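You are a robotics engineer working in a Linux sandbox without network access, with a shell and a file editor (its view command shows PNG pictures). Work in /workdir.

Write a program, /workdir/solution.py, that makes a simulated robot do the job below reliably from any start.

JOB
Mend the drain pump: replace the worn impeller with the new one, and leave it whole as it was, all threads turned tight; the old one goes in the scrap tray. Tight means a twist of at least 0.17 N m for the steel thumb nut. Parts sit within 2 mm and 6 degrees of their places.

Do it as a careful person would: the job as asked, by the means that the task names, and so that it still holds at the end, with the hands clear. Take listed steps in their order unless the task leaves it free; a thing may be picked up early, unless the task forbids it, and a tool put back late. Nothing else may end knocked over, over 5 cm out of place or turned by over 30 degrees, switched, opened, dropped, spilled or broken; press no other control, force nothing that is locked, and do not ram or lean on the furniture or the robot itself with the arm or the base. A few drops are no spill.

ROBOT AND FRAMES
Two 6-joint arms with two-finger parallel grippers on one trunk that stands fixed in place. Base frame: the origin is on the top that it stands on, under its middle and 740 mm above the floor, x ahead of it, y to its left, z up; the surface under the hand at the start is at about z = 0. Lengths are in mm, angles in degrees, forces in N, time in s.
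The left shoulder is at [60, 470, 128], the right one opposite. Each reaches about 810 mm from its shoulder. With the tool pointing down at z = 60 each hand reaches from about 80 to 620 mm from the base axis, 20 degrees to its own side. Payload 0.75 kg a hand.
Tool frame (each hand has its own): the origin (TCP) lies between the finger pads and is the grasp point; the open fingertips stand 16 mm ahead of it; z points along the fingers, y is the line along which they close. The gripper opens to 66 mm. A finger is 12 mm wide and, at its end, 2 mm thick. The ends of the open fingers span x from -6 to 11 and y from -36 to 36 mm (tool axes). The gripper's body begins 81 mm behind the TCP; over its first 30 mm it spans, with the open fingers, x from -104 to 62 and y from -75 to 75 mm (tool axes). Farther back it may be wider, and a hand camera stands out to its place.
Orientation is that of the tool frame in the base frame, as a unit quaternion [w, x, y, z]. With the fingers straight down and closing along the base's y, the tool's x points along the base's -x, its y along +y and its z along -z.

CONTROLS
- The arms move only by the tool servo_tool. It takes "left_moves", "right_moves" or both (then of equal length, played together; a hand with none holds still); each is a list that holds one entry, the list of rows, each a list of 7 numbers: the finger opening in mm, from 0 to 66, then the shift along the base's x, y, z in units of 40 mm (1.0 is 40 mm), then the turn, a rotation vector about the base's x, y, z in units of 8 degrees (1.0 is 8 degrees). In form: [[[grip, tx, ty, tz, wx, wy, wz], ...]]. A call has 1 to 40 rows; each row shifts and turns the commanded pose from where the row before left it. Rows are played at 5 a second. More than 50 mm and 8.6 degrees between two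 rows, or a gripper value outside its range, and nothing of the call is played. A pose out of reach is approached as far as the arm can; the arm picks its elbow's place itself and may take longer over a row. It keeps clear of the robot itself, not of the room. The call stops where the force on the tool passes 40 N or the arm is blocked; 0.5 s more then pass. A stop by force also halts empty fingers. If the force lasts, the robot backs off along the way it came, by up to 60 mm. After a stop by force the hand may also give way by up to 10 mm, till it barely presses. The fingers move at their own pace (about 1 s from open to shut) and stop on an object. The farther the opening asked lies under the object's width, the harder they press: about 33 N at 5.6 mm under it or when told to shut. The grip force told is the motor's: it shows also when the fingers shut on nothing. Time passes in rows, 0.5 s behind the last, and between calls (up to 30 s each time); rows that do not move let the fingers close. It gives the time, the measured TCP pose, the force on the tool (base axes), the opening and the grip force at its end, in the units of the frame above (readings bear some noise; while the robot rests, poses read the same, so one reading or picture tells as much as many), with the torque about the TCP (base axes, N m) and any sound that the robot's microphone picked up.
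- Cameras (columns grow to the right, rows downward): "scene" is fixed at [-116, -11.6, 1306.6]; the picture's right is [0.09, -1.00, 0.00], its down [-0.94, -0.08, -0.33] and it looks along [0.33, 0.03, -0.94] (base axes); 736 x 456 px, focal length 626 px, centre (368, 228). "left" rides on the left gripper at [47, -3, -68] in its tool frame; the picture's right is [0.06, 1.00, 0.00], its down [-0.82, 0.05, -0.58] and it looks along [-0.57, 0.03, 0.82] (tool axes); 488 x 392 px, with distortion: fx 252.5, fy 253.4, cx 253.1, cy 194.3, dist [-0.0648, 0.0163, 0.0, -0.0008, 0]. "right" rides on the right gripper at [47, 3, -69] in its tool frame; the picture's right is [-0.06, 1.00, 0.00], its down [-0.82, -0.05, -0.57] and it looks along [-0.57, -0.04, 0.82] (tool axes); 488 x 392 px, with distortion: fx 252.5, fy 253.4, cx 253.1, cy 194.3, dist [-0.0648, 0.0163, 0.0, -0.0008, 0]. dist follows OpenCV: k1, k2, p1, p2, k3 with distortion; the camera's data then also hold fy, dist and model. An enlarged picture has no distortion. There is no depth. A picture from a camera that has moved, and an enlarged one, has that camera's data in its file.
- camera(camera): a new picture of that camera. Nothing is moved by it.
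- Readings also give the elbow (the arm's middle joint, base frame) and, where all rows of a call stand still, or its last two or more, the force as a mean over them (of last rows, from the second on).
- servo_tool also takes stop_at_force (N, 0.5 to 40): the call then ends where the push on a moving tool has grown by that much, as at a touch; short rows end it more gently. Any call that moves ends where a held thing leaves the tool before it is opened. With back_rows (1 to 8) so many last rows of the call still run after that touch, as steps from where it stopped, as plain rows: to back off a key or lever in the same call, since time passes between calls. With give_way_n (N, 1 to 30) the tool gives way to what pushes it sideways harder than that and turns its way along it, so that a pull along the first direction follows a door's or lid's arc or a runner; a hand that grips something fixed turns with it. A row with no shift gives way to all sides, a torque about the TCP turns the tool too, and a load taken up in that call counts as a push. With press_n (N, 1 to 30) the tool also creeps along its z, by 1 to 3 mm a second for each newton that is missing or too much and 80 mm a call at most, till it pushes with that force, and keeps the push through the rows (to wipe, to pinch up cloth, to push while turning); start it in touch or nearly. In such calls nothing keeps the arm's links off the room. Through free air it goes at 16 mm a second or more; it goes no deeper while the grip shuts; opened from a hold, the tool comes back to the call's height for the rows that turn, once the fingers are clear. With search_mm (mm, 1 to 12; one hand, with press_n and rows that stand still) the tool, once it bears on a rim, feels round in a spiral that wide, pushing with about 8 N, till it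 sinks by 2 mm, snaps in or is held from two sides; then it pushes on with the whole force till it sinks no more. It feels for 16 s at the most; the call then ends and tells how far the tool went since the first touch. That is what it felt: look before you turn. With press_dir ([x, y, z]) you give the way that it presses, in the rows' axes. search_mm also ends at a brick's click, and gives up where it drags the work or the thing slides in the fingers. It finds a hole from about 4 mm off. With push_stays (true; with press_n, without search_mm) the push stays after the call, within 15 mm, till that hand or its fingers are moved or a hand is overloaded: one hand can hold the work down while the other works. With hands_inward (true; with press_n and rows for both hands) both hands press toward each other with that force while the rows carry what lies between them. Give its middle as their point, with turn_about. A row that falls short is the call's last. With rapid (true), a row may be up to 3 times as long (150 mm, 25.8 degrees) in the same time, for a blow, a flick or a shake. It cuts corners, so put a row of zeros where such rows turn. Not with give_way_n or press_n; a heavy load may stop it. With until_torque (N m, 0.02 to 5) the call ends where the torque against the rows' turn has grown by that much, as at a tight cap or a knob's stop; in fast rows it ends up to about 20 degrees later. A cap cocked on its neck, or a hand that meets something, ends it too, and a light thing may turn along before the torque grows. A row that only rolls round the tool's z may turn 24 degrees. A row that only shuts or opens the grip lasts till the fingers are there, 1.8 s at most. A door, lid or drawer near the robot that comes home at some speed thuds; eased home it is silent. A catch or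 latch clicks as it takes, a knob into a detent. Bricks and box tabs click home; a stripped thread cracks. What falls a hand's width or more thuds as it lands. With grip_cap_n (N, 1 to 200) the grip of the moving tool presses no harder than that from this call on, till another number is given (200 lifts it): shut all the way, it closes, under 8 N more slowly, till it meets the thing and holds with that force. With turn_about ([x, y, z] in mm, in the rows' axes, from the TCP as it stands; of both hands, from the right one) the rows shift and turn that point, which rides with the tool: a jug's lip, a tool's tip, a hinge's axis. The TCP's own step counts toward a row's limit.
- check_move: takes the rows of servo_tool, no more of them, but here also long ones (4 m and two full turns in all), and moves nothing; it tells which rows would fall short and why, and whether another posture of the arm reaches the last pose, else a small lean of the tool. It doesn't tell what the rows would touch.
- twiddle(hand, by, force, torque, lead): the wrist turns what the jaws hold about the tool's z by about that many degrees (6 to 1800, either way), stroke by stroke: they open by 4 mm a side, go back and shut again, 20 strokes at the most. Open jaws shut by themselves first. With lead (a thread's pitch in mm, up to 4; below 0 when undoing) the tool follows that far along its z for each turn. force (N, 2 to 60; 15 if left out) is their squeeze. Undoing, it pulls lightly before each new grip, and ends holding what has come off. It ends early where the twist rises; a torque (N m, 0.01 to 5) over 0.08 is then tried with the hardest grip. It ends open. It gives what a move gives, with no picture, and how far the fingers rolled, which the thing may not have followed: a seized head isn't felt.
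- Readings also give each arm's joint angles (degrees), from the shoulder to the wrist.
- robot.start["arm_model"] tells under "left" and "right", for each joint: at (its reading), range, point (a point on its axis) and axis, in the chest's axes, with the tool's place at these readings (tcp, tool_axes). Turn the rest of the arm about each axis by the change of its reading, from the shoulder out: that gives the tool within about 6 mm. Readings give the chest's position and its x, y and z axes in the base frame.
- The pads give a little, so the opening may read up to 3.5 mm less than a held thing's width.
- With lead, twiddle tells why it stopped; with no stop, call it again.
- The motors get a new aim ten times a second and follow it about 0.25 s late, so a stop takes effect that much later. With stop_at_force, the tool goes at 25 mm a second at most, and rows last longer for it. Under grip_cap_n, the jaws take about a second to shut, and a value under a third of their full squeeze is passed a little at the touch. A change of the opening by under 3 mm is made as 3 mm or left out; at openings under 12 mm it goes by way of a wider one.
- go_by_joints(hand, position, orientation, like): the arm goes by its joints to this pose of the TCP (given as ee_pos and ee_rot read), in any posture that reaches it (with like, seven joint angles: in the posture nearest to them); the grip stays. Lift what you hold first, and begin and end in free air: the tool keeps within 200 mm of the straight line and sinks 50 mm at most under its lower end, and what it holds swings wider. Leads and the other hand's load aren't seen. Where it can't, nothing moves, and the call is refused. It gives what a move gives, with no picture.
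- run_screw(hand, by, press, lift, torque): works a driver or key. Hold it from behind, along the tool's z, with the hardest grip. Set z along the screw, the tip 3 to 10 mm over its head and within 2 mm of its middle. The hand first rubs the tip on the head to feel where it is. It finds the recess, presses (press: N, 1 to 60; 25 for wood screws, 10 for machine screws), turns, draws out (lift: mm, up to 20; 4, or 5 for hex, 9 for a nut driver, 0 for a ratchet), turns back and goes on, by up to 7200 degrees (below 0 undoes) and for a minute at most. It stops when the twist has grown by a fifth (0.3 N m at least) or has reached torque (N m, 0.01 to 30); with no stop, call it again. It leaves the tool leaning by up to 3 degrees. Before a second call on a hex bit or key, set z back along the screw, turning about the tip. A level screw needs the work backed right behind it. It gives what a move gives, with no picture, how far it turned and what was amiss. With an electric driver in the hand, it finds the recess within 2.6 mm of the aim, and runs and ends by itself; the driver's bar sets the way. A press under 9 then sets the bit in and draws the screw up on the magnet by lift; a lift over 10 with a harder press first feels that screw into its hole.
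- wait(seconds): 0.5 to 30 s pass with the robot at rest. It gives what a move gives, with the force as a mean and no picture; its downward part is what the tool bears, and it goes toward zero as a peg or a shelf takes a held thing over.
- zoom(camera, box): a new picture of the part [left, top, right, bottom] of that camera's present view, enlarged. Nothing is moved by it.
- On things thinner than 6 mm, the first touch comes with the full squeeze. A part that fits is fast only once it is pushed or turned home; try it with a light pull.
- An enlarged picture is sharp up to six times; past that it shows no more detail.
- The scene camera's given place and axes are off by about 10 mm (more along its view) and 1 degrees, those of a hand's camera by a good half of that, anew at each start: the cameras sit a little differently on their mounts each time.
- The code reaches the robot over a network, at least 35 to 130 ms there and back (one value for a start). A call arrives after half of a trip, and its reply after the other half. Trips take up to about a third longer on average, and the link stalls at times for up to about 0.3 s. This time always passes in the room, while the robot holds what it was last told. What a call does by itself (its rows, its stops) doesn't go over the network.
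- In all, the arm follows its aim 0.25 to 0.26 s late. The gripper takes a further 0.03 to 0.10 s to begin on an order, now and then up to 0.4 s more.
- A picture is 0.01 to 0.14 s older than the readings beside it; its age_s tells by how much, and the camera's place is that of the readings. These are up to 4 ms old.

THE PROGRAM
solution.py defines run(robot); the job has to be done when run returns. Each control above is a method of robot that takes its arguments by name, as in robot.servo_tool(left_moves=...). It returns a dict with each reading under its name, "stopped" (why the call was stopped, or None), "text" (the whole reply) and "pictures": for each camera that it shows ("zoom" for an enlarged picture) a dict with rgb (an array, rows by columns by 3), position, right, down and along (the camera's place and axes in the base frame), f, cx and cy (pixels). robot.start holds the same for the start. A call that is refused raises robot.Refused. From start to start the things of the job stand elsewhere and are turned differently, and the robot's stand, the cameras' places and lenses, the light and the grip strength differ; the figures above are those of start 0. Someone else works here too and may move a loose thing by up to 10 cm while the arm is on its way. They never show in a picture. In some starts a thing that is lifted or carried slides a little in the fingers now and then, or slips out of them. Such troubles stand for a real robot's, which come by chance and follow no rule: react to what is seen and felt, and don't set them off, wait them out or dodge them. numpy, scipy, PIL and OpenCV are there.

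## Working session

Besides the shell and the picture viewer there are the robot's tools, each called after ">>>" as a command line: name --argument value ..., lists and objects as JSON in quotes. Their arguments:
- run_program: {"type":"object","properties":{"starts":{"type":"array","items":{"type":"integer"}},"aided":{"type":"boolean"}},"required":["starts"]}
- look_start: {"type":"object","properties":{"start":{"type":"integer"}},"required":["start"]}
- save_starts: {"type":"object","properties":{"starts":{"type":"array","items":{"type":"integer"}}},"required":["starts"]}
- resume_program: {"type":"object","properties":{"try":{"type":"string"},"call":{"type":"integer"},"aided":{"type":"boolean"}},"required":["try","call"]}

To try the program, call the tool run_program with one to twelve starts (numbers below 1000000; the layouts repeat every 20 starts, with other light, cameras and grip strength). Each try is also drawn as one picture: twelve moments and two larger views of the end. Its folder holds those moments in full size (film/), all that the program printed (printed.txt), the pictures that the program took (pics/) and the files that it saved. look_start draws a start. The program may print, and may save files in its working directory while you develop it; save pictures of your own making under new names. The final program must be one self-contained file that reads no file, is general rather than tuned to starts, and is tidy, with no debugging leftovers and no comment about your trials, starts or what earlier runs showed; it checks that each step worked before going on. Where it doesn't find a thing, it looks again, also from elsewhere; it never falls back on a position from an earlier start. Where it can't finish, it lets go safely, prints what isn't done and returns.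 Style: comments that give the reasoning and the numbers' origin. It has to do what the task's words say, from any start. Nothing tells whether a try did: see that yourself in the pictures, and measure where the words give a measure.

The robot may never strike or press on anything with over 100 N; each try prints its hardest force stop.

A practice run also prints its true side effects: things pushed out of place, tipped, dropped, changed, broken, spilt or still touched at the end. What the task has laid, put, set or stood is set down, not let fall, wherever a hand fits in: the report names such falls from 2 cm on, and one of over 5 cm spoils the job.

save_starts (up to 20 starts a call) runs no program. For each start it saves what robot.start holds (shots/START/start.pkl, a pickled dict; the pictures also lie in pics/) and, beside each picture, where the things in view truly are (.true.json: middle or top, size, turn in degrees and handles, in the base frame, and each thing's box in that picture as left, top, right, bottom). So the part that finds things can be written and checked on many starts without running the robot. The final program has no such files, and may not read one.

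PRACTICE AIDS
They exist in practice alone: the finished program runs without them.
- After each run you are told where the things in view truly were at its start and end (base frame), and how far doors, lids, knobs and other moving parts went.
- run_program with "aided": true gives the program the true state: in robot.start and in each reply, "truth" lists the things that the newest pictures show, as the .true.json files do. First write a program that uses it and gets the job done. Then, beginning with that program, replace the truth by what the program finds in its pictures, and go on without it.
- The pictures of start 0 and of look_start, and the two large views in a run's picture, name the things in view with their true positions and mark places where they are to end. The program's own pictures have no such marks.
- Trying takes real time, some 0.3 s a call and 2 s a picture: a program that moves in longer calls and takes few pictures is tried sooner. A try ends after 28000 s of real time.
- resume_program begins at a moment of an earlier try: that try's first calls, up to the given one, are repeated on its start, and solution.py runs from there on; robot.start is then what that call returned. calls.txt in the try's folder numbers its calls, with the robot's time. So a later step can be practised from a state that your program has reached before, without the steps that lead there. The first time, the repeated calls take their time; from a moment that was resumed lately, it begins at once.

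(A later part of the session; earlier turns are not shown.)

```bash
cd /workdir; cat src/a_geom.py src/b_models.py
```

```text
import itertools
from dataclasses import dataclass

import cv2
import numpy as np
from numpy.linalg import inv, norm
from scipy.optimize import least_squares
from scipy.spatial.transform import Rotation


# ---------------------------------------------------------------- geometry (mm, degrees)

UP = np.array([0.0, 0.0, 1.0])
DOWN = np.diag([-1.0, 1.0, -1.0])  # fingers down, closing along the base's y


def rot(vector):
    return Rotation.from_rotvec(np.array(vector, float), degrees=True).as_matrix()


def rot_z(angle):
    return rot([0, 0, angle])


def rotvec(R):
    return Rotation.from_matrix(R).as_rotvec(degrees=True)


def pose(R=np.eye(3), t=(0, 0, 0)):
    T = np.eye(4)
    T[:3, :3], T[:3, 3] = R, t
    return T


def shift(x=0, y=0, z=0):
    return pose(t=(x, y, z))


def turn_at(R, point):
    """The motion that turns by R about a point."""
    return pose(R, point - R @ point)


def apply(T, points):
    return np.asarray(points, float) @ T[:3, :3].T + T[:3, 3]


def unit(v):
    return v / (norm(v, axis=-1, keepdims=True) + 1e-12)


def wrap(angle, period=360):
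    return (angle + period / 2) % period - period / 2


def bearing(v):
    return np.degrees(np.arctan2(v[1], v[0]))


def heading(angle):
    return np.array([np.cos(np.radians(angle)), np.sin(np.radians(angle)), 0.0])


def swing(a, b):
    """The shortest rotation (a vector) that takes direction a to direction b."""
    axis = np.cross(a, b)
    return unit(axis) * np.degrees(np.arctan2(norm(axis), a @ b))


def tilt(T):
    return norm(swing(UP, T[:3, 2]))


def upright(T):
    return pose(rot(swing(T[:3, 2], UP)) @ T[:3, :3], T[:3, 3])


def around(middle, r, below, above):
    """The corners of an upright box round a point."""
    return middle + [(x, y, z) for x in (-r, r) for y in (-r, r) for z in (-below, above)]


# ---------------------------------------------------------------- shapes of the parts

def segment(a, b, step):
    n = int(norm(b - a) / step)
    return a + np.outer((np.arange(n) + 0.5) / max(n, 1), b - a), np.tile(unit(b - a), (n, 1))


class Cylinder:
    """An upright cylinder or tube. edges: which of top, bottom and sides show as edges."""

    def __init__(self, r, z0, z1, x=0, bore=0, edges="tbs"):
        self.r, self.z0, self.z1, self.bore, self.edges = r, z0, z1, bore, edges
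        self.middle = np.array([x, 0, (z0 + z1) / 2])

    def moved(self, by):
        return Cylinder(self.r, self.z0 + by[2], self.z1 + by[2], self.middle[0] + by[0], self.bore, self.edges)

    def outline(self, eye, step, edges):
        foot = self.middle * [1, 1, 0]
        for kind, r, z in (("t", self.r, self.z1), ("t", self.bore, self.z1),
                           ("b", self.r, self.z0), ("b", self.bore, self.z0)):
            if kind in edges and r:
                a = np.linspace(0, 2 * np.pi, max(8, int(2 * np.pi * r / step)), endpoint=False)
                yield (foot + np.c_[r * np.cos(a), r * np.sin(a), z + 0 * a],
                       np.c_[-np.sin(a), np.cos(a), 0 * a])
        distance = norm((eye - foot)[:2])
        if "s" in edges and distance > self.r:
            for side in (1, -1):
                rim = foot + self.r * heading(bearing(eye - foot) + side * np.degrees(np.arccos(self.r / distance)))
                yield segment(rim + self.z0 * UP, rim + self.z1 * UP, step)

    def hides(self, points, eye, margin=0.25):
        d = eye - points + 1e-9
        a, b = (self.z0 + margin - points[:, 2]) / d[:, 2], (self.z1 - margin - points[:, 2]) / d[:, 2]
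        enter, leave = np.maximum(np.minimum(a, b), 0), np.minimum(np.maximum(a, b), 1)
        o, d = (points - self.middle)[:, :2], d[:, :2]
        closest = np.clip(-(o * d).sum(1) / (d * d).sum(1), enter, leave)
        near, first, last = (norm(o + d * t[:, None], axis=1) for t in (closest, enter, leave))
        return (enter < leave) & (near < self.r - margin) & (np.maximum(first, last) > self.bore + margin)


class Box:
    """A box along the axes, with its edges rounded by r."""

    def __init__(self, x, y, z, r=0, edges="tbs"):
        self.lo, self.hi = np.array([x, y, z], float).T
        self.r, self.edges = r, edges
        self.middle = (self.lo + self.hi) / 2

    def moved(self, by):
        return Box(*np.array([self.lo + by, self.hi + by]).T, self.r, self.edges)

    def outline(self, eye, step, edges):
        lo, hi = self.lo + self.r, self.hi - self.r
        for axis in range(3):
            across = [i for i in range(3) if i != axis]
            for signs in ((-1, -1), (-1, 1), (1, -1), (1, 1)):
                if ("s" if axis == 2 else "t" if signs[1] > 0 else "b") not in edges:
                    continue
                side = np.zeros(3)
                side[across] = signs
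                a, b = np.where(side > 0, hi, lo), np.where(side >= 0, hi, lo)
                out = np.zeros(3)
                if self.r:  # a rounded edge shows only where it is part of the silhouette
                    out = unit(np.cross(b - a, eye - a))
                    out *= self.r * np.sign(out @ side)
                    if (out * side < -1e-9).any():
                        continue
                yield segment(a + out, b + out, step)

    def hides(self, points, eye, margin=0.25):
        margin += 0.3 * self.r
        d = eye - points + 1e-9
        a, b = (self.lo + margin - points) / d, (self.hi - margin - points) / d
        return np.maximum(np.minimum(a, b).max(1), 0) < np.minimum(np.maximum(a, b).min(1), 1)


def skeleton(solids, step):
    """Points along all the edges of these solids."""
    return np.vstack([points for solid in solids for points, _ in solid.outline(1000 * UP, step, "tbs")])


# The sizes of this pump, measured in pictures from several sides. Its frame lies on the table under the
# shaft, with the two studs along x and the yellow coils toward -y.
STUD = 60
COILS = np.array([0, -41, 34])
MOTOR = [Cylinder(31.9, 68, 86.1, bore=25.9, edges="ts"), Cylinder(31.9, 64, 68, edges="b"),  # housing
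         Cylinder(20, 46, 64, edges=""), Box((-9, 9), (28, 62), (64, 82), edges=""),  # neck, outlet
         Box((-79.7, 79.7), (-55, 55), (0, 5.5), edges="t"), Box((-33, 33), (-30, 30), (5.5, 46.8)),  # plate, stator
         Box((2, 31.8), (-50, -30.1), (10.4, 50.3), 4.7), Box((-31.8, -2), (-50, -30.1), (10.4, 50.3), 4.7),  # coils
         Box((-68.7, -29), (-8.75, 8.75), (72.5, 83), 1.5), Box((29, 68.7), (-8.75, 8.75), (72.5, 83), 1.5),  # arms
         Cylinder(3, 89, 110.3, -STUD, edges="ts"), Cylinder(3, 89, 110.3, STUD, edges="ts")]

PUMP_BOX = [(x, y, z) for x in (-80, 80) for y, z in ((-55, 0), (55, 0), (0, 112))]
OUTLET = Box((-9, 9), (28, 70), (64, 82))  # too dark to be fitted, but in a hand's way
SCRAP_TRAY = Box((-75, 75), (-60, 60), (0, 35))
TRAY_FLOOR = 4  # how high the floors of both trays lie

# The loose parts, each from the middle of its foot.
IMPELLER = [Cylinder(8, 11.5, 26.8, edges="ts"), Cylinder(6.5, 26.8, 28.3, edges="t"),
            Cylinder(8, 3.4, 11.5, edges=""), Cylinder(23.2, 0, 3.4, bore=3.4),
            Cylinder(19, 11.4, 11.5, edges="")]  # the circle within the corners of its five vanes
STRAINER = [Cylinder(20, 7, 24, edges="ts"), Cylinder(18.5, 24, 25.5, edges="t"),
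            Cylinder(30.1, 4.1, 7.1, bore=16.4), Cylinder(24.9, 0, 4.1, bore=20.9, edges="b")]
COVER = [Cylinder(25, 6.1, 23.1), Cylinder(15, 23.1, 47.8, bore=11.85), Cylinder(31.1, 0.3, 5.8, bore=22),
         Box((-70.8, -29), (-9.8, 9.8), (0, 6.2)), Box((29, 70.8), (-9.8, 9.8), (0, 6.2)),
         Cylinder(3.6, 6, 6.3, -STUD, edges="t"), Cylinder(3.6, 6, 6.3, STUD, edges="t")]
NUT = [Cylinder(11.85, 6.7, 16.2, bore=3.3, edges="bs"), Cylinder(11, 16.2, 17.1, bore=3.45, edges="t"),
       Cylinder(11.85, 16.1, 16.2, edges="t"), Cylinder(11.1, 5.8, 6.7, edges="b"),
       Cylinder(6.8, 0, 5.8, bore=4.1, edges="bs"), Cylinder(3.5, 1.2, 1.3, edges="b")]

# The outline of a fingertip as the hand's camera sees it, in the tool's frame with y counted from the
# finger's inner face: along its near outer edge to the tip, across the tip, back along its far edge.
FINGERTIP = np.array([[11.2, 9.3, 0], [8.2, 1.6, 16], [8.2, 0, 16], [-2.3, 0, 16], [-9.2, 1.9, -4]])
```

```bash
cd /workdir; cat -n src/c_vision.py
```

```text
     1	# ---------------------------------------------------------------- pictures and edge fitting
     2	
     3	class View:
     4	    """A picture as an ideal pinhole camera would have taken it."""
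     5	
     6	    def __init__(self, picture):
     7	        rgb = np.ascontiguousarray(picture["rgb"])
     8	        self.f = picture["f"]
     9	        self.centre = np.array([picture["cx"], picture["cy"]]) - 0.5  # pixel 0 spans 0 to 1
    10	        if "dist" in picture:
    11	            K = np.array([[self.f, 0, self.centre[0]], [0, self.f, self.centre[1]], [0, 0, 1]])
    12	            real = K.copy()
    13	            real[1, 1] = picture["fy"]
    14	            rgb = cv2.undistort(rgb, real, np.array(picture["dist"], float), None, K)
    15	        self.rgb = rgb
    16	        self.size = np.array(rgb.shape[1::-1])
    17	        axes = np.array([picture["right"], picture["down"], picture["along"]]).T
    18	        self.given = pose(Rotation.from_matrix(axes).as_matrix(), picture["position"])
    19	        self.pose = self.given  # a hand replaces this by its calibrated pose
    20	        self.blocked = np.zeros(rgb.shape[:2], np.uint8)  # pixels that the fingers cover
    21	        self.unclaimed = np.ones(rgb.shape[:2], np.float32)  # 0 on edges that belong to known things
    22	        # The square root evens out the contrast of edges in light and in shadow.
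    23	        self.image = cv2.GaussianBlur(16 * np.sqrt(rgb.astype(np.float32) + 4), (0, 0), 0.7)
    24	
    25	    def pixel(self, seen):
    26	        """Pixels of points given in the camera's frame."""
    27	        return self.centre + self.f * seen[..., :2] / np.maximum(seen[..., 2:], 1e-3)
    28	
    29	    def project(self, points):
    30	        return self.pixel(apply(inv(self.pose), points))
    31	
    32	    def ray(self, pixel):
    33	        return self.pose[:3, :3] @ np.r_[(np.asarray(pixel) - self.centre) / self.f, 1]
    34	
    35	    def on_plane(self, pixel, z):
    36	        ray = self.ray(pixel)
    37	        return self.pose[:3, 3] + ray * (z - self.pose[2, 3]) / min(ray[2], -1e-3)
    38	
    39	    def shows(self, pixels):
    40	        pixels = np.reshape(pixels, (-1, 2))
    41	        inside = ((pixels > 3) & (pixels < self.size - 4)).all(-1)
    42	        col, row = np.clip(pixels, 0, self.size - 1).astype(int).T
    43	        return inside & (self.blocked[row, col] == 0)
    44	
    45	    def covers(self, mask, points):
    46	        """Which of these points the picture shows inside a mask."""
    47	        pixels = self.project(np.reshape(points, (-1, 3)))
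    48	        col, row = np.clip(np.round(pixels), 0, self.size - 1).astype(int).T
    49	        return self.shows(pixels) & mask[row, col]
    50	
    51	    def sample(self, pixels, image=None):
    52	        pixels = pixels.astype(np.float32)
    53	        return cv2.remap(self.image if image is None else image, pixels[..., 0], pixels[..., 1],
    54	                         cv2.INTER_CUBIC, borderMode=cv2.BORDER_REPLICATE)
    55	
    56	    def edges_across(self, pixels, normals, reach, count=3):
    57	        """Offsets and strengths of the strongest edges along each normal."""
    58	        s = np.arange(-reach - 1.5, reach + 1.75, 0.5)
    59	        along = normals[:, ::-1] * [1, -1]
    60	        line = pixels[:, None] + s[None, :, None] * normals[:, None]
    61	        profile = sum(self.sample(line + k * along[:, None]) for k in (-1.5, 0, 1.5)) / 3
    62	        slope = norm(profile[:, 2:] - profile[:, :-2], axis=2)
    63	        a, b, c = slope[:, :-2], slope[:, 1:-1], slope[:, 2:]
    64	        peaks = np.where((b > a) & (b >= c) & (b > 3), b, 0)  # below 3 it is the camera's grain
    65	        peaks *= self.sample(line[:, 2:-2], self.unclaimed) > 0.5
    66	        offsets = s[2:-2] + 0.25 * (a - c) / np.minimum(a - 2 * b + c, -1e-6)
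    67	        best = np.argsort(-peaks, 1)[:, :count]
    68	        return np.take_along_axis(offsets, best, 1), np.take_along_axis(peaks, best, 1)
    69	
    70	
    71	def zoom_box(pixels, size, margin=12):
    72	    """A box of the picture's shape round these pixels, enlarging it five times at the most."""
    73	    pixels = np.clip(pixels, 0, size)
    74	    lo, hi = pixels.min(0) - margin, pixels.max(0) + margin
    75	    half = size / 2 * np.clip(((hi - lo) / size).max(), 1 / 5, 0.92)
    76	    middle = np.clip((lo + hi) / 2, half, size - half)
    77	    return np.round(np.r_[middle - half, middle + half]).astype(int).tolist()
    78	
    79	
    80	def unhidden(view, points, bodies):
    81	    """Which points no solid of these bodies (each a model and its pose) hides from the camera."""
    82	    keep = apply(inv(view.pose), points)[:, 2] > 20
    83	    for solids, T in bodies:
    84	        local, eye = apply(inv(T), points), apply(inv(T), view.pose[:3, 3])
    85	        for solid in solids:
    86	            keep &= ~solid.hides(local, eye)
    87	    return keep
    88	
    89	
    90	def visible(view, solids, T, others=(), spacing=4):
    91	    """The edge points of a model at pose T that no solid hides, with their pixels and normals."""
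    92	    to_camera = inv(view.pose) @ T
    93	    eye = inv(to_camera)[:3, 3]
    94	    depth = norm(apply(to_camera, solids[0].middle))
    95	    points, tangents = map(np.vstack, zip(*(e for s in solids
    96	                                            for e in s.outline(eye, spacing * depth / view.f, s.edges))))
    97	    keep = unhidden(view, apply(T, points), [(solids, T), *others])
    98	    points, tangents = points[keep], tangents[keep]
    99	    pixels = view.pixel(apply(to_camera, points))
   100	    along = unit(view.pixel(apply(to_camera, points + 0.01 * tangents)) - pixels)
   101	    return points, pixels, along[:, ::-1] * [-1, 1]
   102	
   103	
   104	def match(view, solids, T, others=(), spacing=4):
   105	    """Those of the visible edge points that lie in the picture and not behind a finger."""
   106	    points, pixels, normals = visible(view, solids, T, others, spacing)
   107	    keep = view.shows(pixels)
   108	    return points[keep], pixels[keep], normals[keep]
   109	
   110	
   111	def search(view, solids, poses, radius, others=(), step=1.5, count=3):
   112	    """The likeliest poses of a model among these and all within radius of them on their level.
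   113	
   114	    A pose scores by how much stronger the picture's slope is across its edges than along them, so that
   115	    print and clutter average out.
   116	    """
   117	    scale = view.f * step / norm(poses[0][:3, 3] - view.pose[:3, 3])  # pixels per step
   118	    smooth = cv2.GaussianBlur(view.image, (0, 0), max(0.5, 0.5 * scale))
   119	    dx, dy = (cv2.Sobel(smooth, cv2.CV_32F, 1 - k, k) * max(1, scale / 2) / 4 for k in (0, 1))
   120	    tensor = np.dstack([(dx * dx).sum(2), (dx * dy).sum(2), (dy * dy).sum(2)]) * view.unclaimed[..., None]
   121	    span = np.arange(-(radius // step), radius // step + 1) * step
   122	    grid = np.array([(x, y, 0) for x in span for y in span if np.hypot(x, y) <= radius])
   123	    found = []
   124	    for T in poses:
   125	        points, _, normals = visible(view, solids, T, others, 2 * max(scale, 1))
   126	        if len(points) < 12:
   127	            continue
   128	        pick = slice(None, None, len(points) // 100 + 1)
   129	        pixels = view.project(apply(T, points[pick]) + grid[:, None])
   130	        shown = view.shows(pixels).reshape(len(grid), -1)
   131	        col, row = np.moveaxis(np.clip(np.round(pixels), 0, view.size - 1).astype(int), 2, 0)
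   132	        xx, xy, yy = np.moveaxis(tensor[row, col], 2, 0)
   133	        nx, ny = normals[pick].T
   134	        across = np.clip(xx * nx * nx + 2 * xy * nx * ny + yy * ny * ny, 0, xx + yy)
   135	        across, along = np.sqrt(across), np.sqrt(xx + yy - across)
   136	        score = (shown * (across - along) / (across + along + 8)).sum(1) / np.maximum(shown.sum(1), 0.7 * len(nx))
   137	        for _ in range(count):
   138	            best = np.argmax(score)
   139	            found.append((score[best], shift(*grid[best]) @ T))
   140	            score[norm(grid - grid[best], axis=1) < 4 * step] = -1
   141	    return [T for _, T in sorted(found, key=lambda entry: -entry[0])[:count]]
   142	
   143	
   144	def fit(view, solids, T, reaches=(12, 8, 5, 3, 2), others=(), slack=(20, 8), pivot=None):
   145	    """Moves a model from pose T until its edges lie on the picture's.
   146	
   147	    slack is how far (mm, degrees; a pair, or six values in the base's axes) the true pose may lie
   148	    from T. Returns the pose and the share of the model's visible edges that were found.
   149	    """
   150	    pivot = solids[0].middle if pivot is None else np.asarray(pivot, float)
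   151	    stiffness = 1 / np.repeat(slack, 6 // len(slack)).astype(float) ** 2
   152	    start, to_camera = T, inv(view.pose)
   153	    for reach in reaches:
   154	        points, pixels, normals = match(view, solids, T, others)
   155	        if len(points) < 12:
   156	            return T, 0.0
   157	        offsets, strength = view.edges_across(pixels, normals, reach)
   158	        for k in range(6):
   159	            width = max(0.6, 0.5 * reach * 0.8 ** k)
   160	            world, centre = apply(T, points), apply(T, pivot)
   161	            seen = apply(to_camera, world)
   162	            miss = offsets - ((view.pixel(seen) - pixels) * normals).sum(1)[:, None]
   163	            # Each point is drawn to its candidate edges by their strength and nearness.
   164	            pull = strength / (strength + 8) * np.exp(-0.5 * (miss / width) ** 2)
   165	            total = pull.sum(1)
   166	            # Neighbouring points err alike, so about eight of them count as one measurement.
   167	            weight = total / (total + 0.3) / (8 * width ** 2)
   168	            grad = np.c_[normals, -(normals * seen[:, :2]).sum(1) / seen[:, 2]] * view.f / seen[:, 2:]
   169	            grad = grad @ to_camera[:3, :3]
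   170	            J = np.c_[grad, np.radians(np.cross(world - centre, grad))]
   171	            drift = np.r_[centre - apply(start, pivot), rotvec(T[:3, :3] @ start[:3, :3].T)]
   172	            step = np.linalg.solve(J.T @ (J * weight[:, None]) + np.diag(stiffness),
   173	                                   J.T @ (weight * (pull * miss).sum(1) / (total + 1e-9)) - stiffness * drift)
   174	            T = shift(*step[:3]) @ turn_at(rot(step[3:]), centre) @ T
   175	    return T, float(((np.abs(miss) < 1.2) & (strength > 0)).any(1).mean())
   176	
   177	
   178	def claim(view, bodies):
   179	    """Keeps the edges of these bodies, where the picture shows them, from being taken for something else's."""
   180	    for solids, T in bodies:
   181	        T, score = fit(view, solids, T, (8, 5, 3, 2), slack=(3, 1))
   182	        for pixel in match(view, solids, T, spacing=1)[1] if score > 0.45 else ():
   183	            cv2.circle(view.unclaimed, np.round(pixel).astype(int), 2, 0, -1)
   184	
   185	
   186	def colour_masks(rgb):
   187	    r, g, b = cv2.GaussianBlur(rgb.astype(np.float32), (0, 0), 1).transpose(2, 0, 1)
   188	    return {"yellow": (np.minimum(r, g) - b > 0.45 * r + 4) & (g > 0.62 * r) & (g < 1.12 * r) & (r > 35),
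   189	            "red": (r > 1.8 * g + 8) & (r > 1.8 * b + 8),
   190	            "blue": (b > 1.25 * r + 6) & (b > 1.06 * g)}
   191	
   192	
   193	def mat_mask(rgb):
   194	    """The pixels with the hue of the green mat, whatever the camera's colour cast and in shadow too."""
   195	    light = np.log(cv2.GaussianBlur(rgb.astype(np.float32), (0, 0), 1.2) + 6)
   196	    hue = light - light.mean(2, keepdims=True)
   197	    green = (hue[..., 1] > 0.06) & (hue[..., 1] > hue[..., 2]) & (hue[..., 1] > hue[..., 0] + 0.08)
   198	    usual = np.median(hue[green], 0) if green.any() else np.zeros(3)
   199	    return norm(hue - usual, axis=2) < 0.5 * norm(usual)
   200	
   201	
   202	def best(fits):
   203	    return max(fits, key=lambda result: result[1], default=(None, 0.0))
   204	
   205	
   206	def opened(mask, width):
   207	    """A mask without what is narrower than width."""
   208	    return cv2.morphologyEx(mask.astype(np.uint8), cv2.MORPH_OPEN, np.ones((width, width), np.uint8)) > 0
   209	
   210	
   211	def blobs(mask, join=1):
   212	    """Middle pixel and area of each patch of a mask, largest first; gaps under join pixels don't count."""
   213	    _, _, stats, middles = cv2.connectedComponentsWithStats((~opened(~mask, join)).astype(np.uint8))
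   214	    return sorted(zip(middles[1:], stats[1:, cv2.CC_STAT_AREA]), key=lambda blob: -blob[1])
   215	
   216	
   217	def odd_things(view, bodies):
   218	    """Where the picture shows something of a part's size that is neither mat nor tray nor one of these bodies."""
   219	    masks = colour_masks(view.rgb)
   220	    known = (mat_mask(view.rgb) | masks["blue"] | masks["red"]) | view.blocked
   221	    for solids, T in bodies:
   222	        for solid in solids:
   223	            pixels = np.clip(view.project(apply(T, skeleton([solid], 4))), -2000, 2000)
   224	            cv2.fillConvexPoly(known, cv2.convexHull(np.round(pixels).astype(np.int32)), 1)
   225	    for pixel, area in blobs(opened(known == 0, 4), 3):
   226	        point = view.on_plane(pixel, 12)
   227	        if 60 < area * (norm(point - view.pose[:3, 3]) / view.f) ** 2 < 9000:  # mm2, with its shadow
   228	            yield point * [1, 1, 0]
   229	
   230	
   231	def find_tray(view, near, radius, others=()):
   232	    """The pose of the red scrap tray and the share of it that is seen. Its outline is laid over the
   233	    picture so as to hold the most red and the least of anything else."""
   234	    cell, red = 4, colour_masks(view.rgb)["red"]
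   235	    span = np.arange(-radius - 100, radius + 101, cell)
   236	    points = np.array([(near[0] + x, near[1] + y, 28) for x in span for y in span])  # just under its rim
   237	    seen = view.shows(view.project(points)) & unhidden(view, points, others)
   238	    votes = (seen * np.where(view.covers(red, points), 1, -1)).reshape(len(span), -1).astype(np.float32)
   239	    x, y = np.mgrid[-100:101:cell, -100:101:cell]
   240	    found = []
   241	    for yaw in range(0, 180, 6):
   242	        c, s, _ = heading(yaw)
   243	        outline = (np.abs(c * x + s * y) < SCRAP_TRAY.hi[0]) & (np.abs(c * y - s * x) < SCRAP_TRAY.hi[1])
   244	        share = cv2.filter2D(votes, -1, outline.astype(np.float32), borderType=cv2.BORDER_CONSTANT) / outline.sum()
   245	        middle = points[share.ravel() >= share.max() - 0.005].mean(0)
   246	        found.append((pose(rot_z(yaw), middle * [1, 1, 0]), share.max()))
   247	    note("tray", best(found)[0][:3, 3], best(found)[1], view=view, items=[([SCRAP_TRAY], best(found)[0])])  # DBG
   248	    return best(found)
   249	
   250	
   251	def within_tray(tray, point):
   252	    return (np.abs(apply(inv(tray), point)[:2]) < SCRAP_TRAY.hi[:2] - 15).all()
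   253	
   254	
   255	class Table:
   256	    """A map of the table, put together from the hands' pictures: where the bare mat is, and the trays."""
   257	    CELL = 4
   258	    POINTS = np.moveaxis(np.mgrid[0:800:CELL, -640:640:CELL, 0:1][..., 0], 0, 2).astype(float)
   259	
   260	    def __init__(self, views, pump):
   261	        self.mat, self.blue, self.red, beside_pump = np.zeros((4, *self.POINTS.shape[:2]), bool)
   262	        points = self.POINTS.reshape(-1, 3)
   263	        for view in views:
   264	            clear, masks = unhidden(view, points, [pump]), colour_masks(view.rgb)
   265	            mat, blue, red = ((clear & view.covers(mask, points)).reshape(self.mat.shape)
   266	                              for mask in (mat_mask(view.rgb), masks["blue"], masks["red"]))
   267	            self.mat, self.blue, self.red = self.mat | mat, self.blue | blue, self.red | red
   268	            beside_pump |= clear.reshape(mat.shape)
   269	        # What is at the back, wider than any part and neither mat (as specks of its print seem) nor tray nor
   270	        # pump, is the leaflet.
   271	        low = opened(self.mat, 7) | opened(self.blue, 7) | self.red | ~beside_pump | (self.POINTS[..., 0] < 280)
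   272	        self.from_leaflet = self.reach(~opened(~low, 19))
   273	        # The wall stands where the mat ends.
   274	        self.wall = np.median([self.POINTS[strip, 0, 0].max() for strip in opened(self.mat, 7).T if strip.any()] or [0])
   275	        # Seen from aside, the parts tray's low rim hides or mimics up to 20 mm of its floor.
   276	        self.room = np.maximum(self.reach(self.mat), self.reach(self.blue & ~self.mat) - 20)
   277	
   278	    def reach(self, layer):
   279	        """How far a layer reaches round each cell."""
   280	        return cv2.distanceTransform(cv2.medianBlur(layer.astype(np.uint8), 3), cv2.DIST_L2, 5) * self.CELL
   281	
   282	    def at(self, layer, points):
   283	        cells = np.round((points - self.POINTS[0, 0])[..., :2] / self.CELL).astype(int)
   284	        row, col = np.moveaxis(np.clip(cells, 0, np.array(layer.shape) - 1), -1, 0)
   285	        return layer[row, col]
   286	
   287	    def floor(self, point):
   288	        """The height of the mat, or of a tray's floor, at this point."""
   289	        return TRAY_FLOOR * self.at((self.blue | self.red) & ~self.mat, point)
   290	
   291	    def near_leaflet(self, points, margin):
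   292	        """The leaflet leans back by 0.5 mm for each mm of height; 0.3 are counted on."""
   293	        return self.at(self.from_leaflet, points - points[..., 2:] * [0.3, 0, 0]) < margin
   294	
   295	
```

```bash
cd /workdir; cat -n src/d_hand.py
```

```text
     1	# ---------------------------------------------------------------- one arm
     2	
     3	PINCH = np.array([0, 0, 11.0])  # the point of the tool that parts are held at, 5 mm above the fingertips
     4	PAD = PINCH + [2, 0, 0]  # the middle of the pads, which reach from x = -4 to 9 there
     5	# Points of the gripper's body, its camera and the wrist, as given for the robot.
     6	BODY = np.array([(x, y, z) for x in (-104, -62, -20, 21, 62) for y in (-75, -37, 0, 37, 75) for z in (-81, -111)]
     7	                + [(x, y, -55) for x in (35, 70) for y in (-20, 20)]
     8	                + [(x, y, -230) for x in (-45, 45) for y in (-45, 45)])
     9	TURNS = (0, 45, -45, 90, -90, 22, -22, 68, -68, 112, -112, 135, -135, 158, -158, 180)  # of the wrist, by preference
    10	
    11	
    12	class Trouble(Exception):
    13	    """A step did not work; the text says what is wrong."""
    14	
    15	
    16	def within_hand(points, gap, margin=6):
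    17	    """How deep these points of the tool's frame lie within a margin round the body, the camera and the fingers,
    18	    which widen toward the body as their tips' outline does."""
    19	    x, y, z = np.transpose(points)
    20	    back = 16 - z
    21	    depths = ([83 - np.abs(x + 21), 75 - np.abs(y), -81 - z], [52 - np.abs(x - 30), 40 - np.abs(y), -50 - z],
    22	              [x + 2.3 + 0.34 * back, 8.2 + 0.18 * back - x, gap / 2 + 1.6 + 0.48 * back - np.abs(y), back + 3 - margin])
    23	    return np.maximum(0, np.max([np.min(depth, 0) for depth in depths], 0) + margin)
    24	
    25	
    26	def tool(point, yaw, lean=0, at=(0, 0, 0)):
    27	    """A tool pose: fingers down, turned by yaw, then leaning about the line along which they close.
    28	
    29	    The tool's point `at` lies at `point`. At yaw 0 the hand's camera is on the robot's side; a positive
    30	    lean points the fingers away from it.
    31	    """
    32	    return pose(rot_z(yaw) @ rot([0, -lean, 0]) @ DOWN, point) @ shift(*-np.array(at, float))
    33	
    34	
    35	class Hand:
    36	    def __init__(self, robot, name, state):
    37	        self.robot, self.name, self.state = robot, name, state
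    38	        arm = robot.start["arm_model"][name]
    39	        joints = np.array(arm["point"])
    40	        self.shoulder = joints[1] + robot.start["chest position"]
    41	        self.upper, self.fore = norm(joints[3] - joints[1]), norm(joints[5] - joints[3])
    42	        self.length = norm(arm["tcp"] - joints[5])
    43	        self.side = np.sign(self.shoulder[1])
    44	        self.grip, self.station = 66, None
    45	        self.droop = 8  # how far under its command the tool comes to rest
    46	        self.aim, self.aim_known = pose(DOWN, self.read[:3, 3]), False  # the command, from which the rows count
    47	        self.offsets = np.zeros(6)  # true joint angles less those read
    48	        first = View(robot.start["pictures"][name])
    49	        self.given_mount = inv(self.read) @ first.given
    50	        self.mount = self.finger_mount = self.given_mount  # the camera in the tool's frame
    51	        self.lens = first.f, first.centre + 0.5, first.size
    52	        self.pads = np.zeros((2, 3))  # how far each finger sits from where it should
    53	        self.part, self.held, self.width = None, None, 0  # what the fingers hold, its pose in them, across how much
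    54	
    55	    # -------- readings and the arm's geometry
    56	
    57	    def value(self, key):
    58	        return self.state[f"{self.name}_{key}"]
    59	
    60	    @property
    61	    def gap(self):
    62	        return self.value("finger_gap")
    63	
    64	    @property
    65	    def force(self):
    66	        return np.array(self.value("ft_force"))
    67	
    68	    @property
    69	    def twist(self):
    70	        """The torque (N m) that works against a clockwise turn of the tool."""
    71	        return -float(self.value("ft_torque") @ self.read[:3, 2])
    72	
    73	    @property
    74	    def read(self):
    75	        w, x, y, z = self.value("ee_rot")
    76	        return pose(Rotation.from_quat([x, y, z, w]).as_matrix(), self.value("ee_pos"))
    77	
    78	    @property
    79	    def pose(self):
    80	        return self.corrected(self.read, self.offsets)
    81	
    82	    def posture(self, T):
    83	        """Wrist, elbow, the elbow's axis and the wrist's pitch axis of the elbow-up arm with its tool at T."""
    84	        wrist = apply(T, [0, 0, -self.length])
    85	        span = wrist - self.shoulder
    86	        across = unit(np.cross(UP, span))
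    87	        cos = (self.upper ** 2 + span @ span - self.fore ** 2) / (2 * self.upper * norm(span))
    88	        elbow = self.shoulder + rot(-across * np.degrees(np.arccos(min(cos, 1)))) @ unit(span) * self.upper
    89	        return wrist, elbow, across, unit(np.cross(wrist - elbow, T[:3, 2]))
    90	
    91	    def corrected(self, T, offsets):
    92	        """Where the tool at T gets to when each of the six joints turns by its offset."""
    93	        wrist, elbow, across, pitch_axis = self.posture(T)
    94	        joints = ((self.shoulder, UP), (self.shoulder, across), (elbow, across),
    95	                  (wrist, unit(wrist - elbow)), (wrist, pitch_axis), (wrist, T[:3, 2]))
    96	        for (point, axis), angle in reversed(list(zip(joints, offsets))):
    97	            T = turn_at(rot(axis * angle), point) @ T
    98	        return T
    99	
   100	    def reading_for(self, T):
   101	        aim = T
   102	        for _ in range(3):
   103	            aim = aim @ inv(self.corrected(aim, self.offsets)) @ T
   104	        return aim
   105	
   106	    def distance(self, points):
   107	        return norm((points - self.shoulder)[..., :2], axis=-1)
   108	
   109	    def azimuth(self, point):
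   110	        return bearing(point - self.shoulder)
   111	
   112	    def roll(self, T):
   113	        """The last joint's angle: 0 with the camera toward the shoulder."""
   114	        pitch_axis = self.posture(T)[3]
   115	        return np.degrees(np.arctan2(-T[:3, 0] @ pitch_axis, T[:3, 1] @ pitch_axis))
   116	
   117	    def spare_reach(self, T):
   118	        """How many mm the arm may stretch further at T; below 0 too where a joint would be near its end. An arm
   119	        that is stretched in full can snap over, so 14 mm are kept for its model's error and for its droop."""
   120	        wrist, elbow, _, _ = self.posture(T)
   121	        limits = (118 - norm(swing(unit(wrist - elbow), T[:3, 2])), self.distance(T[:3, 3]) - 190)
   122	        return self.upper + self.fore - 14 - norm(wrist - self.shoulder) if min(limits) > 0 else min(limits)
   123	
   124	    def at_ease(self, T):
   125	        """Whether the arm reaches T with the wrist well bent, and rolled far less than it can be."""
   126	        wrist, elbow, across, _ = self.posture(T)
   127	        bend = np.cross(unit(wrist - elbow), T[:3, 2]) @ across
   128	        return self.spare_reach(T) >= 0 and bend > 0.25 and abs(self.roll(T)) < 137
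   129	
   130	    def leaning(self, T, lean, about=PINCH):
   131	        """T, leaning outward in the arm's plane about a point of the tool."""
   132	        centre = apply(T, about)
   133	        return turn_at(rot(-lean * np.cross(UP, heading(self.azimuth(centre)))), centre) @ T
   134	
   135	    def lean_needed(self, T, spare=4, about=PINCH):
   136	        return next((lean for lean in range(60) if self.spare_reach(self.leaning(T, lean, about)) >= spare), 60)
   137	
   138	    def within_reach(self, T, spare=0, about=PINCH):
   139	        return self.leaning(T, self.lean_needed(T, spare, about), about)
   140	
   141	    def roll_range(self, T):
   142	        """How far the wrist may roll either way at T: to 10 degrees from its ends, unless the gripper's body
   143	        would come within 65 mm of the axis of the robot's pole."""
   144	        def limit(sense):
   145	            for roll in range(0, 165, 5):
   146	                body = apply(T @ pose(rot_z(self.roll(T) - sense * (roll + 5))), BODY)
   147	                if roll >= 45 and norm(body[:, :2], axis=1).min() < 65:
   148	                    return sense * roll
   149	            return sense * 165
   150	        return limit(-1), limit(1)
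   151	
   152	    def watching(self, point, distance, roll=0):
   153	        """A pose from which the camera sees a point that far below the tool just ahead of the fingertips."""
   154	        at = (-0.3 * distance, 0, distance)
   155	        return self.within_reach(tool(point, self.azimuth(point) + roll, at=at), about=at)
   156	
   157	    # -------- motion
   158	
   159	    def call(self, control, **options):
   160	        try:
   161	            reply = getattr(self.robot, control)(**options)
   162	        except self.robot.Refused as refusal:
   163	            raise Trouble(f"the {self.name} arm can't move so: {refusal}") from refusal
   164	        self.state.update(reply)
   165	        return reply
   166	
   167	    def play(self, aims, grip=None, **options):
   168	        """Sets the grip, then leads the commanded pose through these poses."""
   169	        if grip is not None:
   170	            self.grip, aims = grip, [self.aim, *aims]
   171	        rows, last = [], self.aim
   172	        for T in aims:
   173	            rows.append([float(self.grip), *((T[:3, 3] - last[:3, 3]) / 40).tolist(),
   174	                         *(rotvec(T[:3, :3] @ last[:3, :3].T) / 8).tolist()])
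   175	            last = T
   176	        for k in range(0, len(rows), 40):
   177	            stopped = self.call("servo_tool", **{f"{self.name}_moves": [rows[k:k + 40]]}, **options)["stopped"] or ""
   178	            if stopped:
   179	                break
   180	        self.aim = last
   181	        if stopped:  # the robot has chosen a new command, somewhere near the reading
   182	            self.aim, self.aim_known = self.read, False
   183	        if self.part and ("left the tool" in stopped or self.gap < self.width - 5):
   184	            raise Trouble(f"the {self.part.name} has left the fingers")
   185	        if stopped:
   186	            raise Trouble(f"the {self.name} hand is stopped: {stopped}")
   187	
   188	    def sync(self):
   189	        """Makes the robot's command equal to aim again, and undoes it if the elbow has snapped over (it is straight
   190	        at 11 degrees) or the forearm has rolled over; go_by_joints is the one control that takes a pose."""
   191	        elbow, forearm = self.value("joint angles")[3:5]
   192	        astray = elbow < 14 or abs(forearm) > 90 and self.read[2, 3] > 250  # the latter takes room
   193	        if astray or not self.aim_known:
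   194	            like = (self.robot.start if astray else self.state)[f"{self.name}_joint angles"]
   195	            if astray: note("astray", elbow, forearm)  # DBG
   196	            x, y, z, w = Rotation.from_matrix(self.aim[:3, :3]).as_quat().tolist()
   197	            self.call("go_by_joints", hand=self.name, position=self.aim[:3, 3].tolist(), orientation=[w, x, y, z],
   198	                      like=like)
   199	            self.aim_known = True
   200	
   201	    def path(self, a, b, step):
   202	        """Poses on the straight line from a to b, with the wrist rolling the way that its range allows."""
   203	        leans = [swing(-UP, T[:3, 2]) for T in (a, b)]
   204	        yaws = [self.azimuth(T[:3, 3]) + wrap(bearing(-(rot(-lean) @ T[:3, 0])) - self.azimuth(T[:3, 3]))
   205	                for T, lean in zip((a, b), leans)]
   206	        n = int(max(norm(b[:3, 3] - a[:3, 3]) / step, (abs(yaws[1] - yaws[0]) + norm(leans[1] - leans[0])) / 8)) + 1
   207	        return [pose(rot(leans[0] + s * (leans[1] - leans[0])) @ rot_z(yaws[0] + s * (yaws[1] - yaws[0])) @ DOWN,
   208	                     a[:3, 3] + s * (b[:3, 3] - a[:3, 3])) for s in np.arange(1, n + 1) / n]
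   209	
   210	    def move(self, *targets, step=25, **options):
   211	        """Moves the tool through these true poses."""
   212	        self.station = None
   213	        stops = [self.aim] + [shift(z=self.droop) @ self.reading_for(T) for T in targets]
   214	        self.play([T for a, b in zip(stops, stops[1:]) for T in self.path(a, b, step)], **options)
   215	
   216	    def travel(self, target, level, **options):
   217	        """Goes up, across with the pinch at least at this level, and down to target."""
   218	        ends = [self.corrected(shift(z=-self.droop) @ self.aim, self.offsets), target]
   219	        tops = [self.within_reach(shift(z=max(0, level - apply(T, PINCH)[2])) @ T) for T in ends]
   220	        self.move(*tops, target, step=35, **options)
   221	        if self.aim_known:
   222	            self.droop = np.clip((self.aim - self.read)[2, 3], 0, 15)
   223	        self.sync()
   224	
   225	    def overlooking(self, inward, lean=15):
   226	        """A pose with the camera 400 mm over the table, turned so many degrees from ahead toward the middle."""
   227	        return tool(self.shoulder + 250 * heading(-self.side * inward) + 220 * UP, -self.side * inward, lean)
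   228	
   229	    def overlook(self, inward):
   230	        if self.station != inward:
   231	            self.travel(self.overlooking(inward), 200)
   232	            self.station = inward
   233	
   234	    def park(self):
   235	        self.overlook(15)
   236	
   237	    def nudge(self, offset, turn=(0, 0, 0), about=PINCH, rows=1):
   238	        """Shifts and turns the commanded pose (in the base's axes, about a point of the tool)."""
   239	        centre, rows = apply(self.aim, about), max(rows, int(norm(offset) / 25 + norm(turn) / 8) + 1)
   240	        self.play([shift(*(s * np.array(offset, float))) @ turn_at(rot(s * np.array(turn, float)), centre) @ self.aim
   241	                   for s in np.arange(1, rows + 1) / rows])
   242	
   243	    def withdraw(self, aim):
   244	        """Leads the command straight to this pose; at the edge of its reach the tool leans as it goes."""
   245	        self.play(self.path(self.aim, self.within_reach(aim, min(-6, self.spare_reach(self.aim))), 7))
   246	
   247	    def rise(self, height):
   248	        self.withdraw(shift(z=height) @ self.aim)
   249	
   250	    def back_out(self, length):
   251	        self.withdraw(self.aim @ shift(z=-length))
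   252	
   253	    def spin(self, angle, rise=0, about=PINCH, **options):
   254	        """Rolls the tool (clockwise from above if positive); such rows allow 24 degrees and 0.4 mm."""
   255	        n = int(max(abs(angle) / 23.9, np.hypot(rise, np.radians(angle) * about[0]) / 0.39)) + 1
   256	        self.play([self.aim @ shift(z=-rise * s) @ turn_at(rot_z(angle * s), about)
   257	                   for s in np.arange(1, n + 1) / n], **options)
   258	
   259	    def spin_to(self, roll, **options):
   260	        self.spin(self.roll(self.aim) - roll, **options)
   261	
   262	    def wiggle(self, offset, angle, circle=0):
   263	        """Shifts the command while the held part turns to and fro about its own axis and, with circle, feels
   264	        round on a spiral that wide. Sliding one way takes away most of the friction across it."""
   265	        n = 4 * max(int(np.ceil(angle / 8)), 4 if circle else 1)
   266	        self.play([shift(*(s * offset + circle * np.sin(np.pi * s) * heading(720 * s))) @ self.aim
   267	                   @ turn_at(rot(self.held[:3, 2] * angle * (1 - 4 * abs((s + 0.25) % 1 - 0.5))), self.held[:3, 3])
   268	                   for s in np.arange(1, n + 1) / n])
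   269	
   270	    def error(self, target, point=PINCH):
   271	        """The shift of a point of the tool and the turn that would bring the tool to target."""
   272	        now = self.pose
   273	        return apply(target, point) - apply(now, point), rotvec(target[:3, :3] @ now[:3, :3].T)
   274	
   275	    def trim(self, target, point=PINCH, within=(1.5, 2.5, 1.5), tries=6):
   276	        """Brings a point of the tool to its place at target, within so many mm sideways and in height and
   277	        so many degrees.
   278	
   279	        Friction holds each joint until the command has moved some mm on and then lets it jump, so only
   280	        what is out of bounds is corrected, and by 0.6 of its size.
   281	        """
   282	        for _ in range(tries):
   283	            offset, turn = self.error(target, point)
   284	            out = np.array([norm(offset[:2]), abs(offset[2]), norm(turn)]) > within
   285	            if not out.any():
   286	                break
   287	            self.nudge(0.6 * offset * out[[0, 0, 1]], 0.6 * turn * out[2], point)
   288	        if _: note("trim", _, *self.error(target, point))  # DBG
   289	
   290	    def set_grip(self, opening, **options):
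   291	        self.play([self.aim], opening, **options)
   292	        return self.gap
   293	
   294	    # -------- the hand's camera
   295	
   296	    def camera_pose(self):
   297	        return self.pose @ self.mount
   298	
   299	    def finger_outline(self, finger, gap):
   300	        sign = (1, -1)[finger]
   301	        return (FINGERTIP + [0, gap / 2, 0]) * [1, sign, 1] + self.pads[finger]
   302	
   303	    def look(self, points=None, margin=12):
   304	        """A picture enlarged to hold these points of the base frame, or the whole view."""
   305	        if points is None:
   306	            picture = self.robot.camera(camera=self.name)["pictures"][self.name]
   307	        else:
   308	            f, centre, size = self.lens
   309	            seen = apply(inv(self.camera_pose()), points)
   310	            box = zoom_box(centre + f * seen[:, :2] / np.maximum(seen[:, 2:], 10), size, margin)
   311	            picture = self.robot.zoom(camera=self.name, box=box)["pictures"]["zoom"]
   312	        view = View(picture)
   313	        T = view.given @ inv(self.given_mount)  # a newer reading: the arm creeps on for a while after a move
   314	        self.state[f"{self.name}_ee_pos"] = T[:3, 3]
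   315	        self.state[f"{self.name}_ee_rot"] = np.roll(Rotation.from_matrix(T[:3, :3]).as_quat(), 1)
   316	        view.read, view.gap, view.pose = self.read, self.gap, self.camera_pose()
   317	        for finger in (0, 1):
   318	            corners = view.pixel(apply(inv(self.mount), self.finger_outline(finger, self.gap)))
   319	            ends = [corners[tip] + 3000 * unit(corners[end] - corners[tip]) for tip, end in ((1, 0), (3, 4))]
   320	            polygon = np.round(np.vstack([ends[0], corners[1:4], ends[1]])).astype(np.int32)
   321	            cv2.fillPoly(view.blocked, [polygon], 1)
   322	            cv2.polylines(view.blocked, [polygon], True, 1, int(2.4 * view.f / 90) + 3)  # 1.2 mm all round
   323	        return view
   324	
   325	    def see_fingers(self):
   326	        """Finds the camera's true place on the hand from the fingertips at two openings."""
   327	        views = []
   328	        for opening in (30, 58):
   329	            self.set_grip(opening)
   330	            views.append(self.look(apply(self.pose, [[x, y, 8] for x in (-25, 25) for y in (-44, 44)])))
   331	        spots = [(i, s) for i, n in enumerate((12, 1, 8, 12)) for s in (np.arange(n) + 1) / (n + 1)]
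   332	
   333	        def outline(view, finger, offset):
   334	            corners = self.finger_outline(finger, view.gap) - self.pads[finger]
   335	            points = np.array([corners[i] + s * (corners[i + 1] - corners[i]) for i, s in spots])
   336	            pixels = view.pixel(apply(inv(self.given_mount), points + np.asarray(offset)[..., None, :]))
   337	            corners = view.pixel(apply(inv(self.given_mount), corners))
   338	            along = unit(np.diff(corners, axis=0))[[i for i, _ in spots]]
   339	            return pixels, along[:, ::-1] * [-1, 1] * (1, -1)[finger]  # the normals point outward
   340	
   341	        # The mount is some 6 mm off, and more along the view: three times that is searched for the place
   342	        # where the outlines are dark inside and light outside.
   343	        grid = np.mgrid[-18:18.1:1.2, -18:18.1:1.2, -28:28.1:4].reshape(3, -1).T @ self.given_mount[:3, :3].T
   344	        score = 0
   345	        for view in views:
   346	            grey = cv2.GaussianBlur(np.log(view.rgb.max(2).astype(np.float32) + 8), (0, 0), 1.5)
   347	            for finger in (0, 1):
   348	                pixels, normals = outline(view, finger, grid)
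   349	                contrast = view.sample(pixels + 5 * normals, grey) - view.sample(pixels - 5 * normals, grey)
   350	                score = score + np.clip(contrast, -0.4, 0.4).mean(1)
   351	        x = np.r_[grid[np.argmax(score)], np.zeros(6)]
   352	        for reach in (9, 5, 3):
   353	            found = []
   354	            for view in views:
   355	                for finger in (0, 1):
   356	                    pixels, normals = outline(view, finger, x[:3] + x[3:].reshape(2, 3)[finger])
   357	                    offsets, strength = view.edges_across(pixels, normals, reach, 1)
   358	                    found.append((view, finger, pixels + offsets * normals, strength[:, 0] > 6))
   359	
   360	            def misses(x):
   361	                # Fingers sit about 0.6 mm off each and have a little play, worth 2 px.
   362	                parts = [x[3:] / 0.6]
   363	                for view, finger, edge, valid in found:
   364	                    pixels, normals = outline(view, finger, x[:3] + x[3:].reshape(2, 3)[finger])
   365	                    parts.append(((pixels - edge) * normals).sum(1)[valid] / 2)
   366	                return np.concatenate(parts)
   367	            result = least_squares(misses, x, loss="soft_l1")
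   368	            x = result.x
   369	        self.finger_mount = shift(*-x[:3]) @ self.given_mount
   370	        self.mount, self.pads = self.finger_mount, x[3:].reshape(2, 3)
   371	        note("fingers", (np.abs(result.fun[6:]) < 1).sum() / (4 * len(spots)), -x[:3], x[3:], view=views[0])  # DBG
   372	        return (np.abs(result.fun[6:]) < 1).sum() > 0.7 * 4 * len(spots)
   373	
   374	    def calibrate(self, sightings, pump):
   375	        """Fits the joints' offsets, the camera's mount and the pump's place to sightings of the pump.
   376	
   377	        A sighting is a pose as read and the pump's pose in the camera's frame. The spreads allowed are
   378	        those given for the robot: the wrist's joints err by degrees, the big joints by half a degree.
   379	        """
   380	        tip = np.array([0, 0, 16.0])
   381	
   382	        def unpack(x):
   383	            mount = shift(*x[6:9]) @ turn_at(rot(x[9:12]), tip) @ self.finger_mount
   384	            return x[:6], mount, pose(rot_z(bearing(pump[:3, 0]) + x[14]), (*(pump[:2, 3] + x[12:14]), 0))
   385	
   386	        def misses(x):
   387	            offsets, mount, place = unpack(x)
   388	            parts = [x / [0.5, 0.5, 0.5, 3, 3, 3, 0.6, 0.5, 0.8, 0.5, 0.5, 0.5, 200, 200, 50]]
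   389	            for read, seen in sightings:
   390	                T = self.corrected(read, offsets) @ mount @ seen
   391	                blur = max(1, norm(seen[:3, 3]) / 300) ** 2  # a far sighting tells less
   392	                parts.append((apply(T, 100 * UP) - apply(place, 100 * UP)) / (0.6 * blur))
   393	                parts.append(rotvec(T[:3, :3] @ place[:3, :3].T) / [0.2, 0.2, 0.4] / blur)
   394	            return np.concatenate(parts)
   395	        result = least_squares(misses, np.zeros(15))
   396	        self.offsets, self.mount, place = unpack(result.x)
   397	        return place, float(np.sqrt(np.mean(result.fun[15:] ** 2)))
   398	
   399	
```

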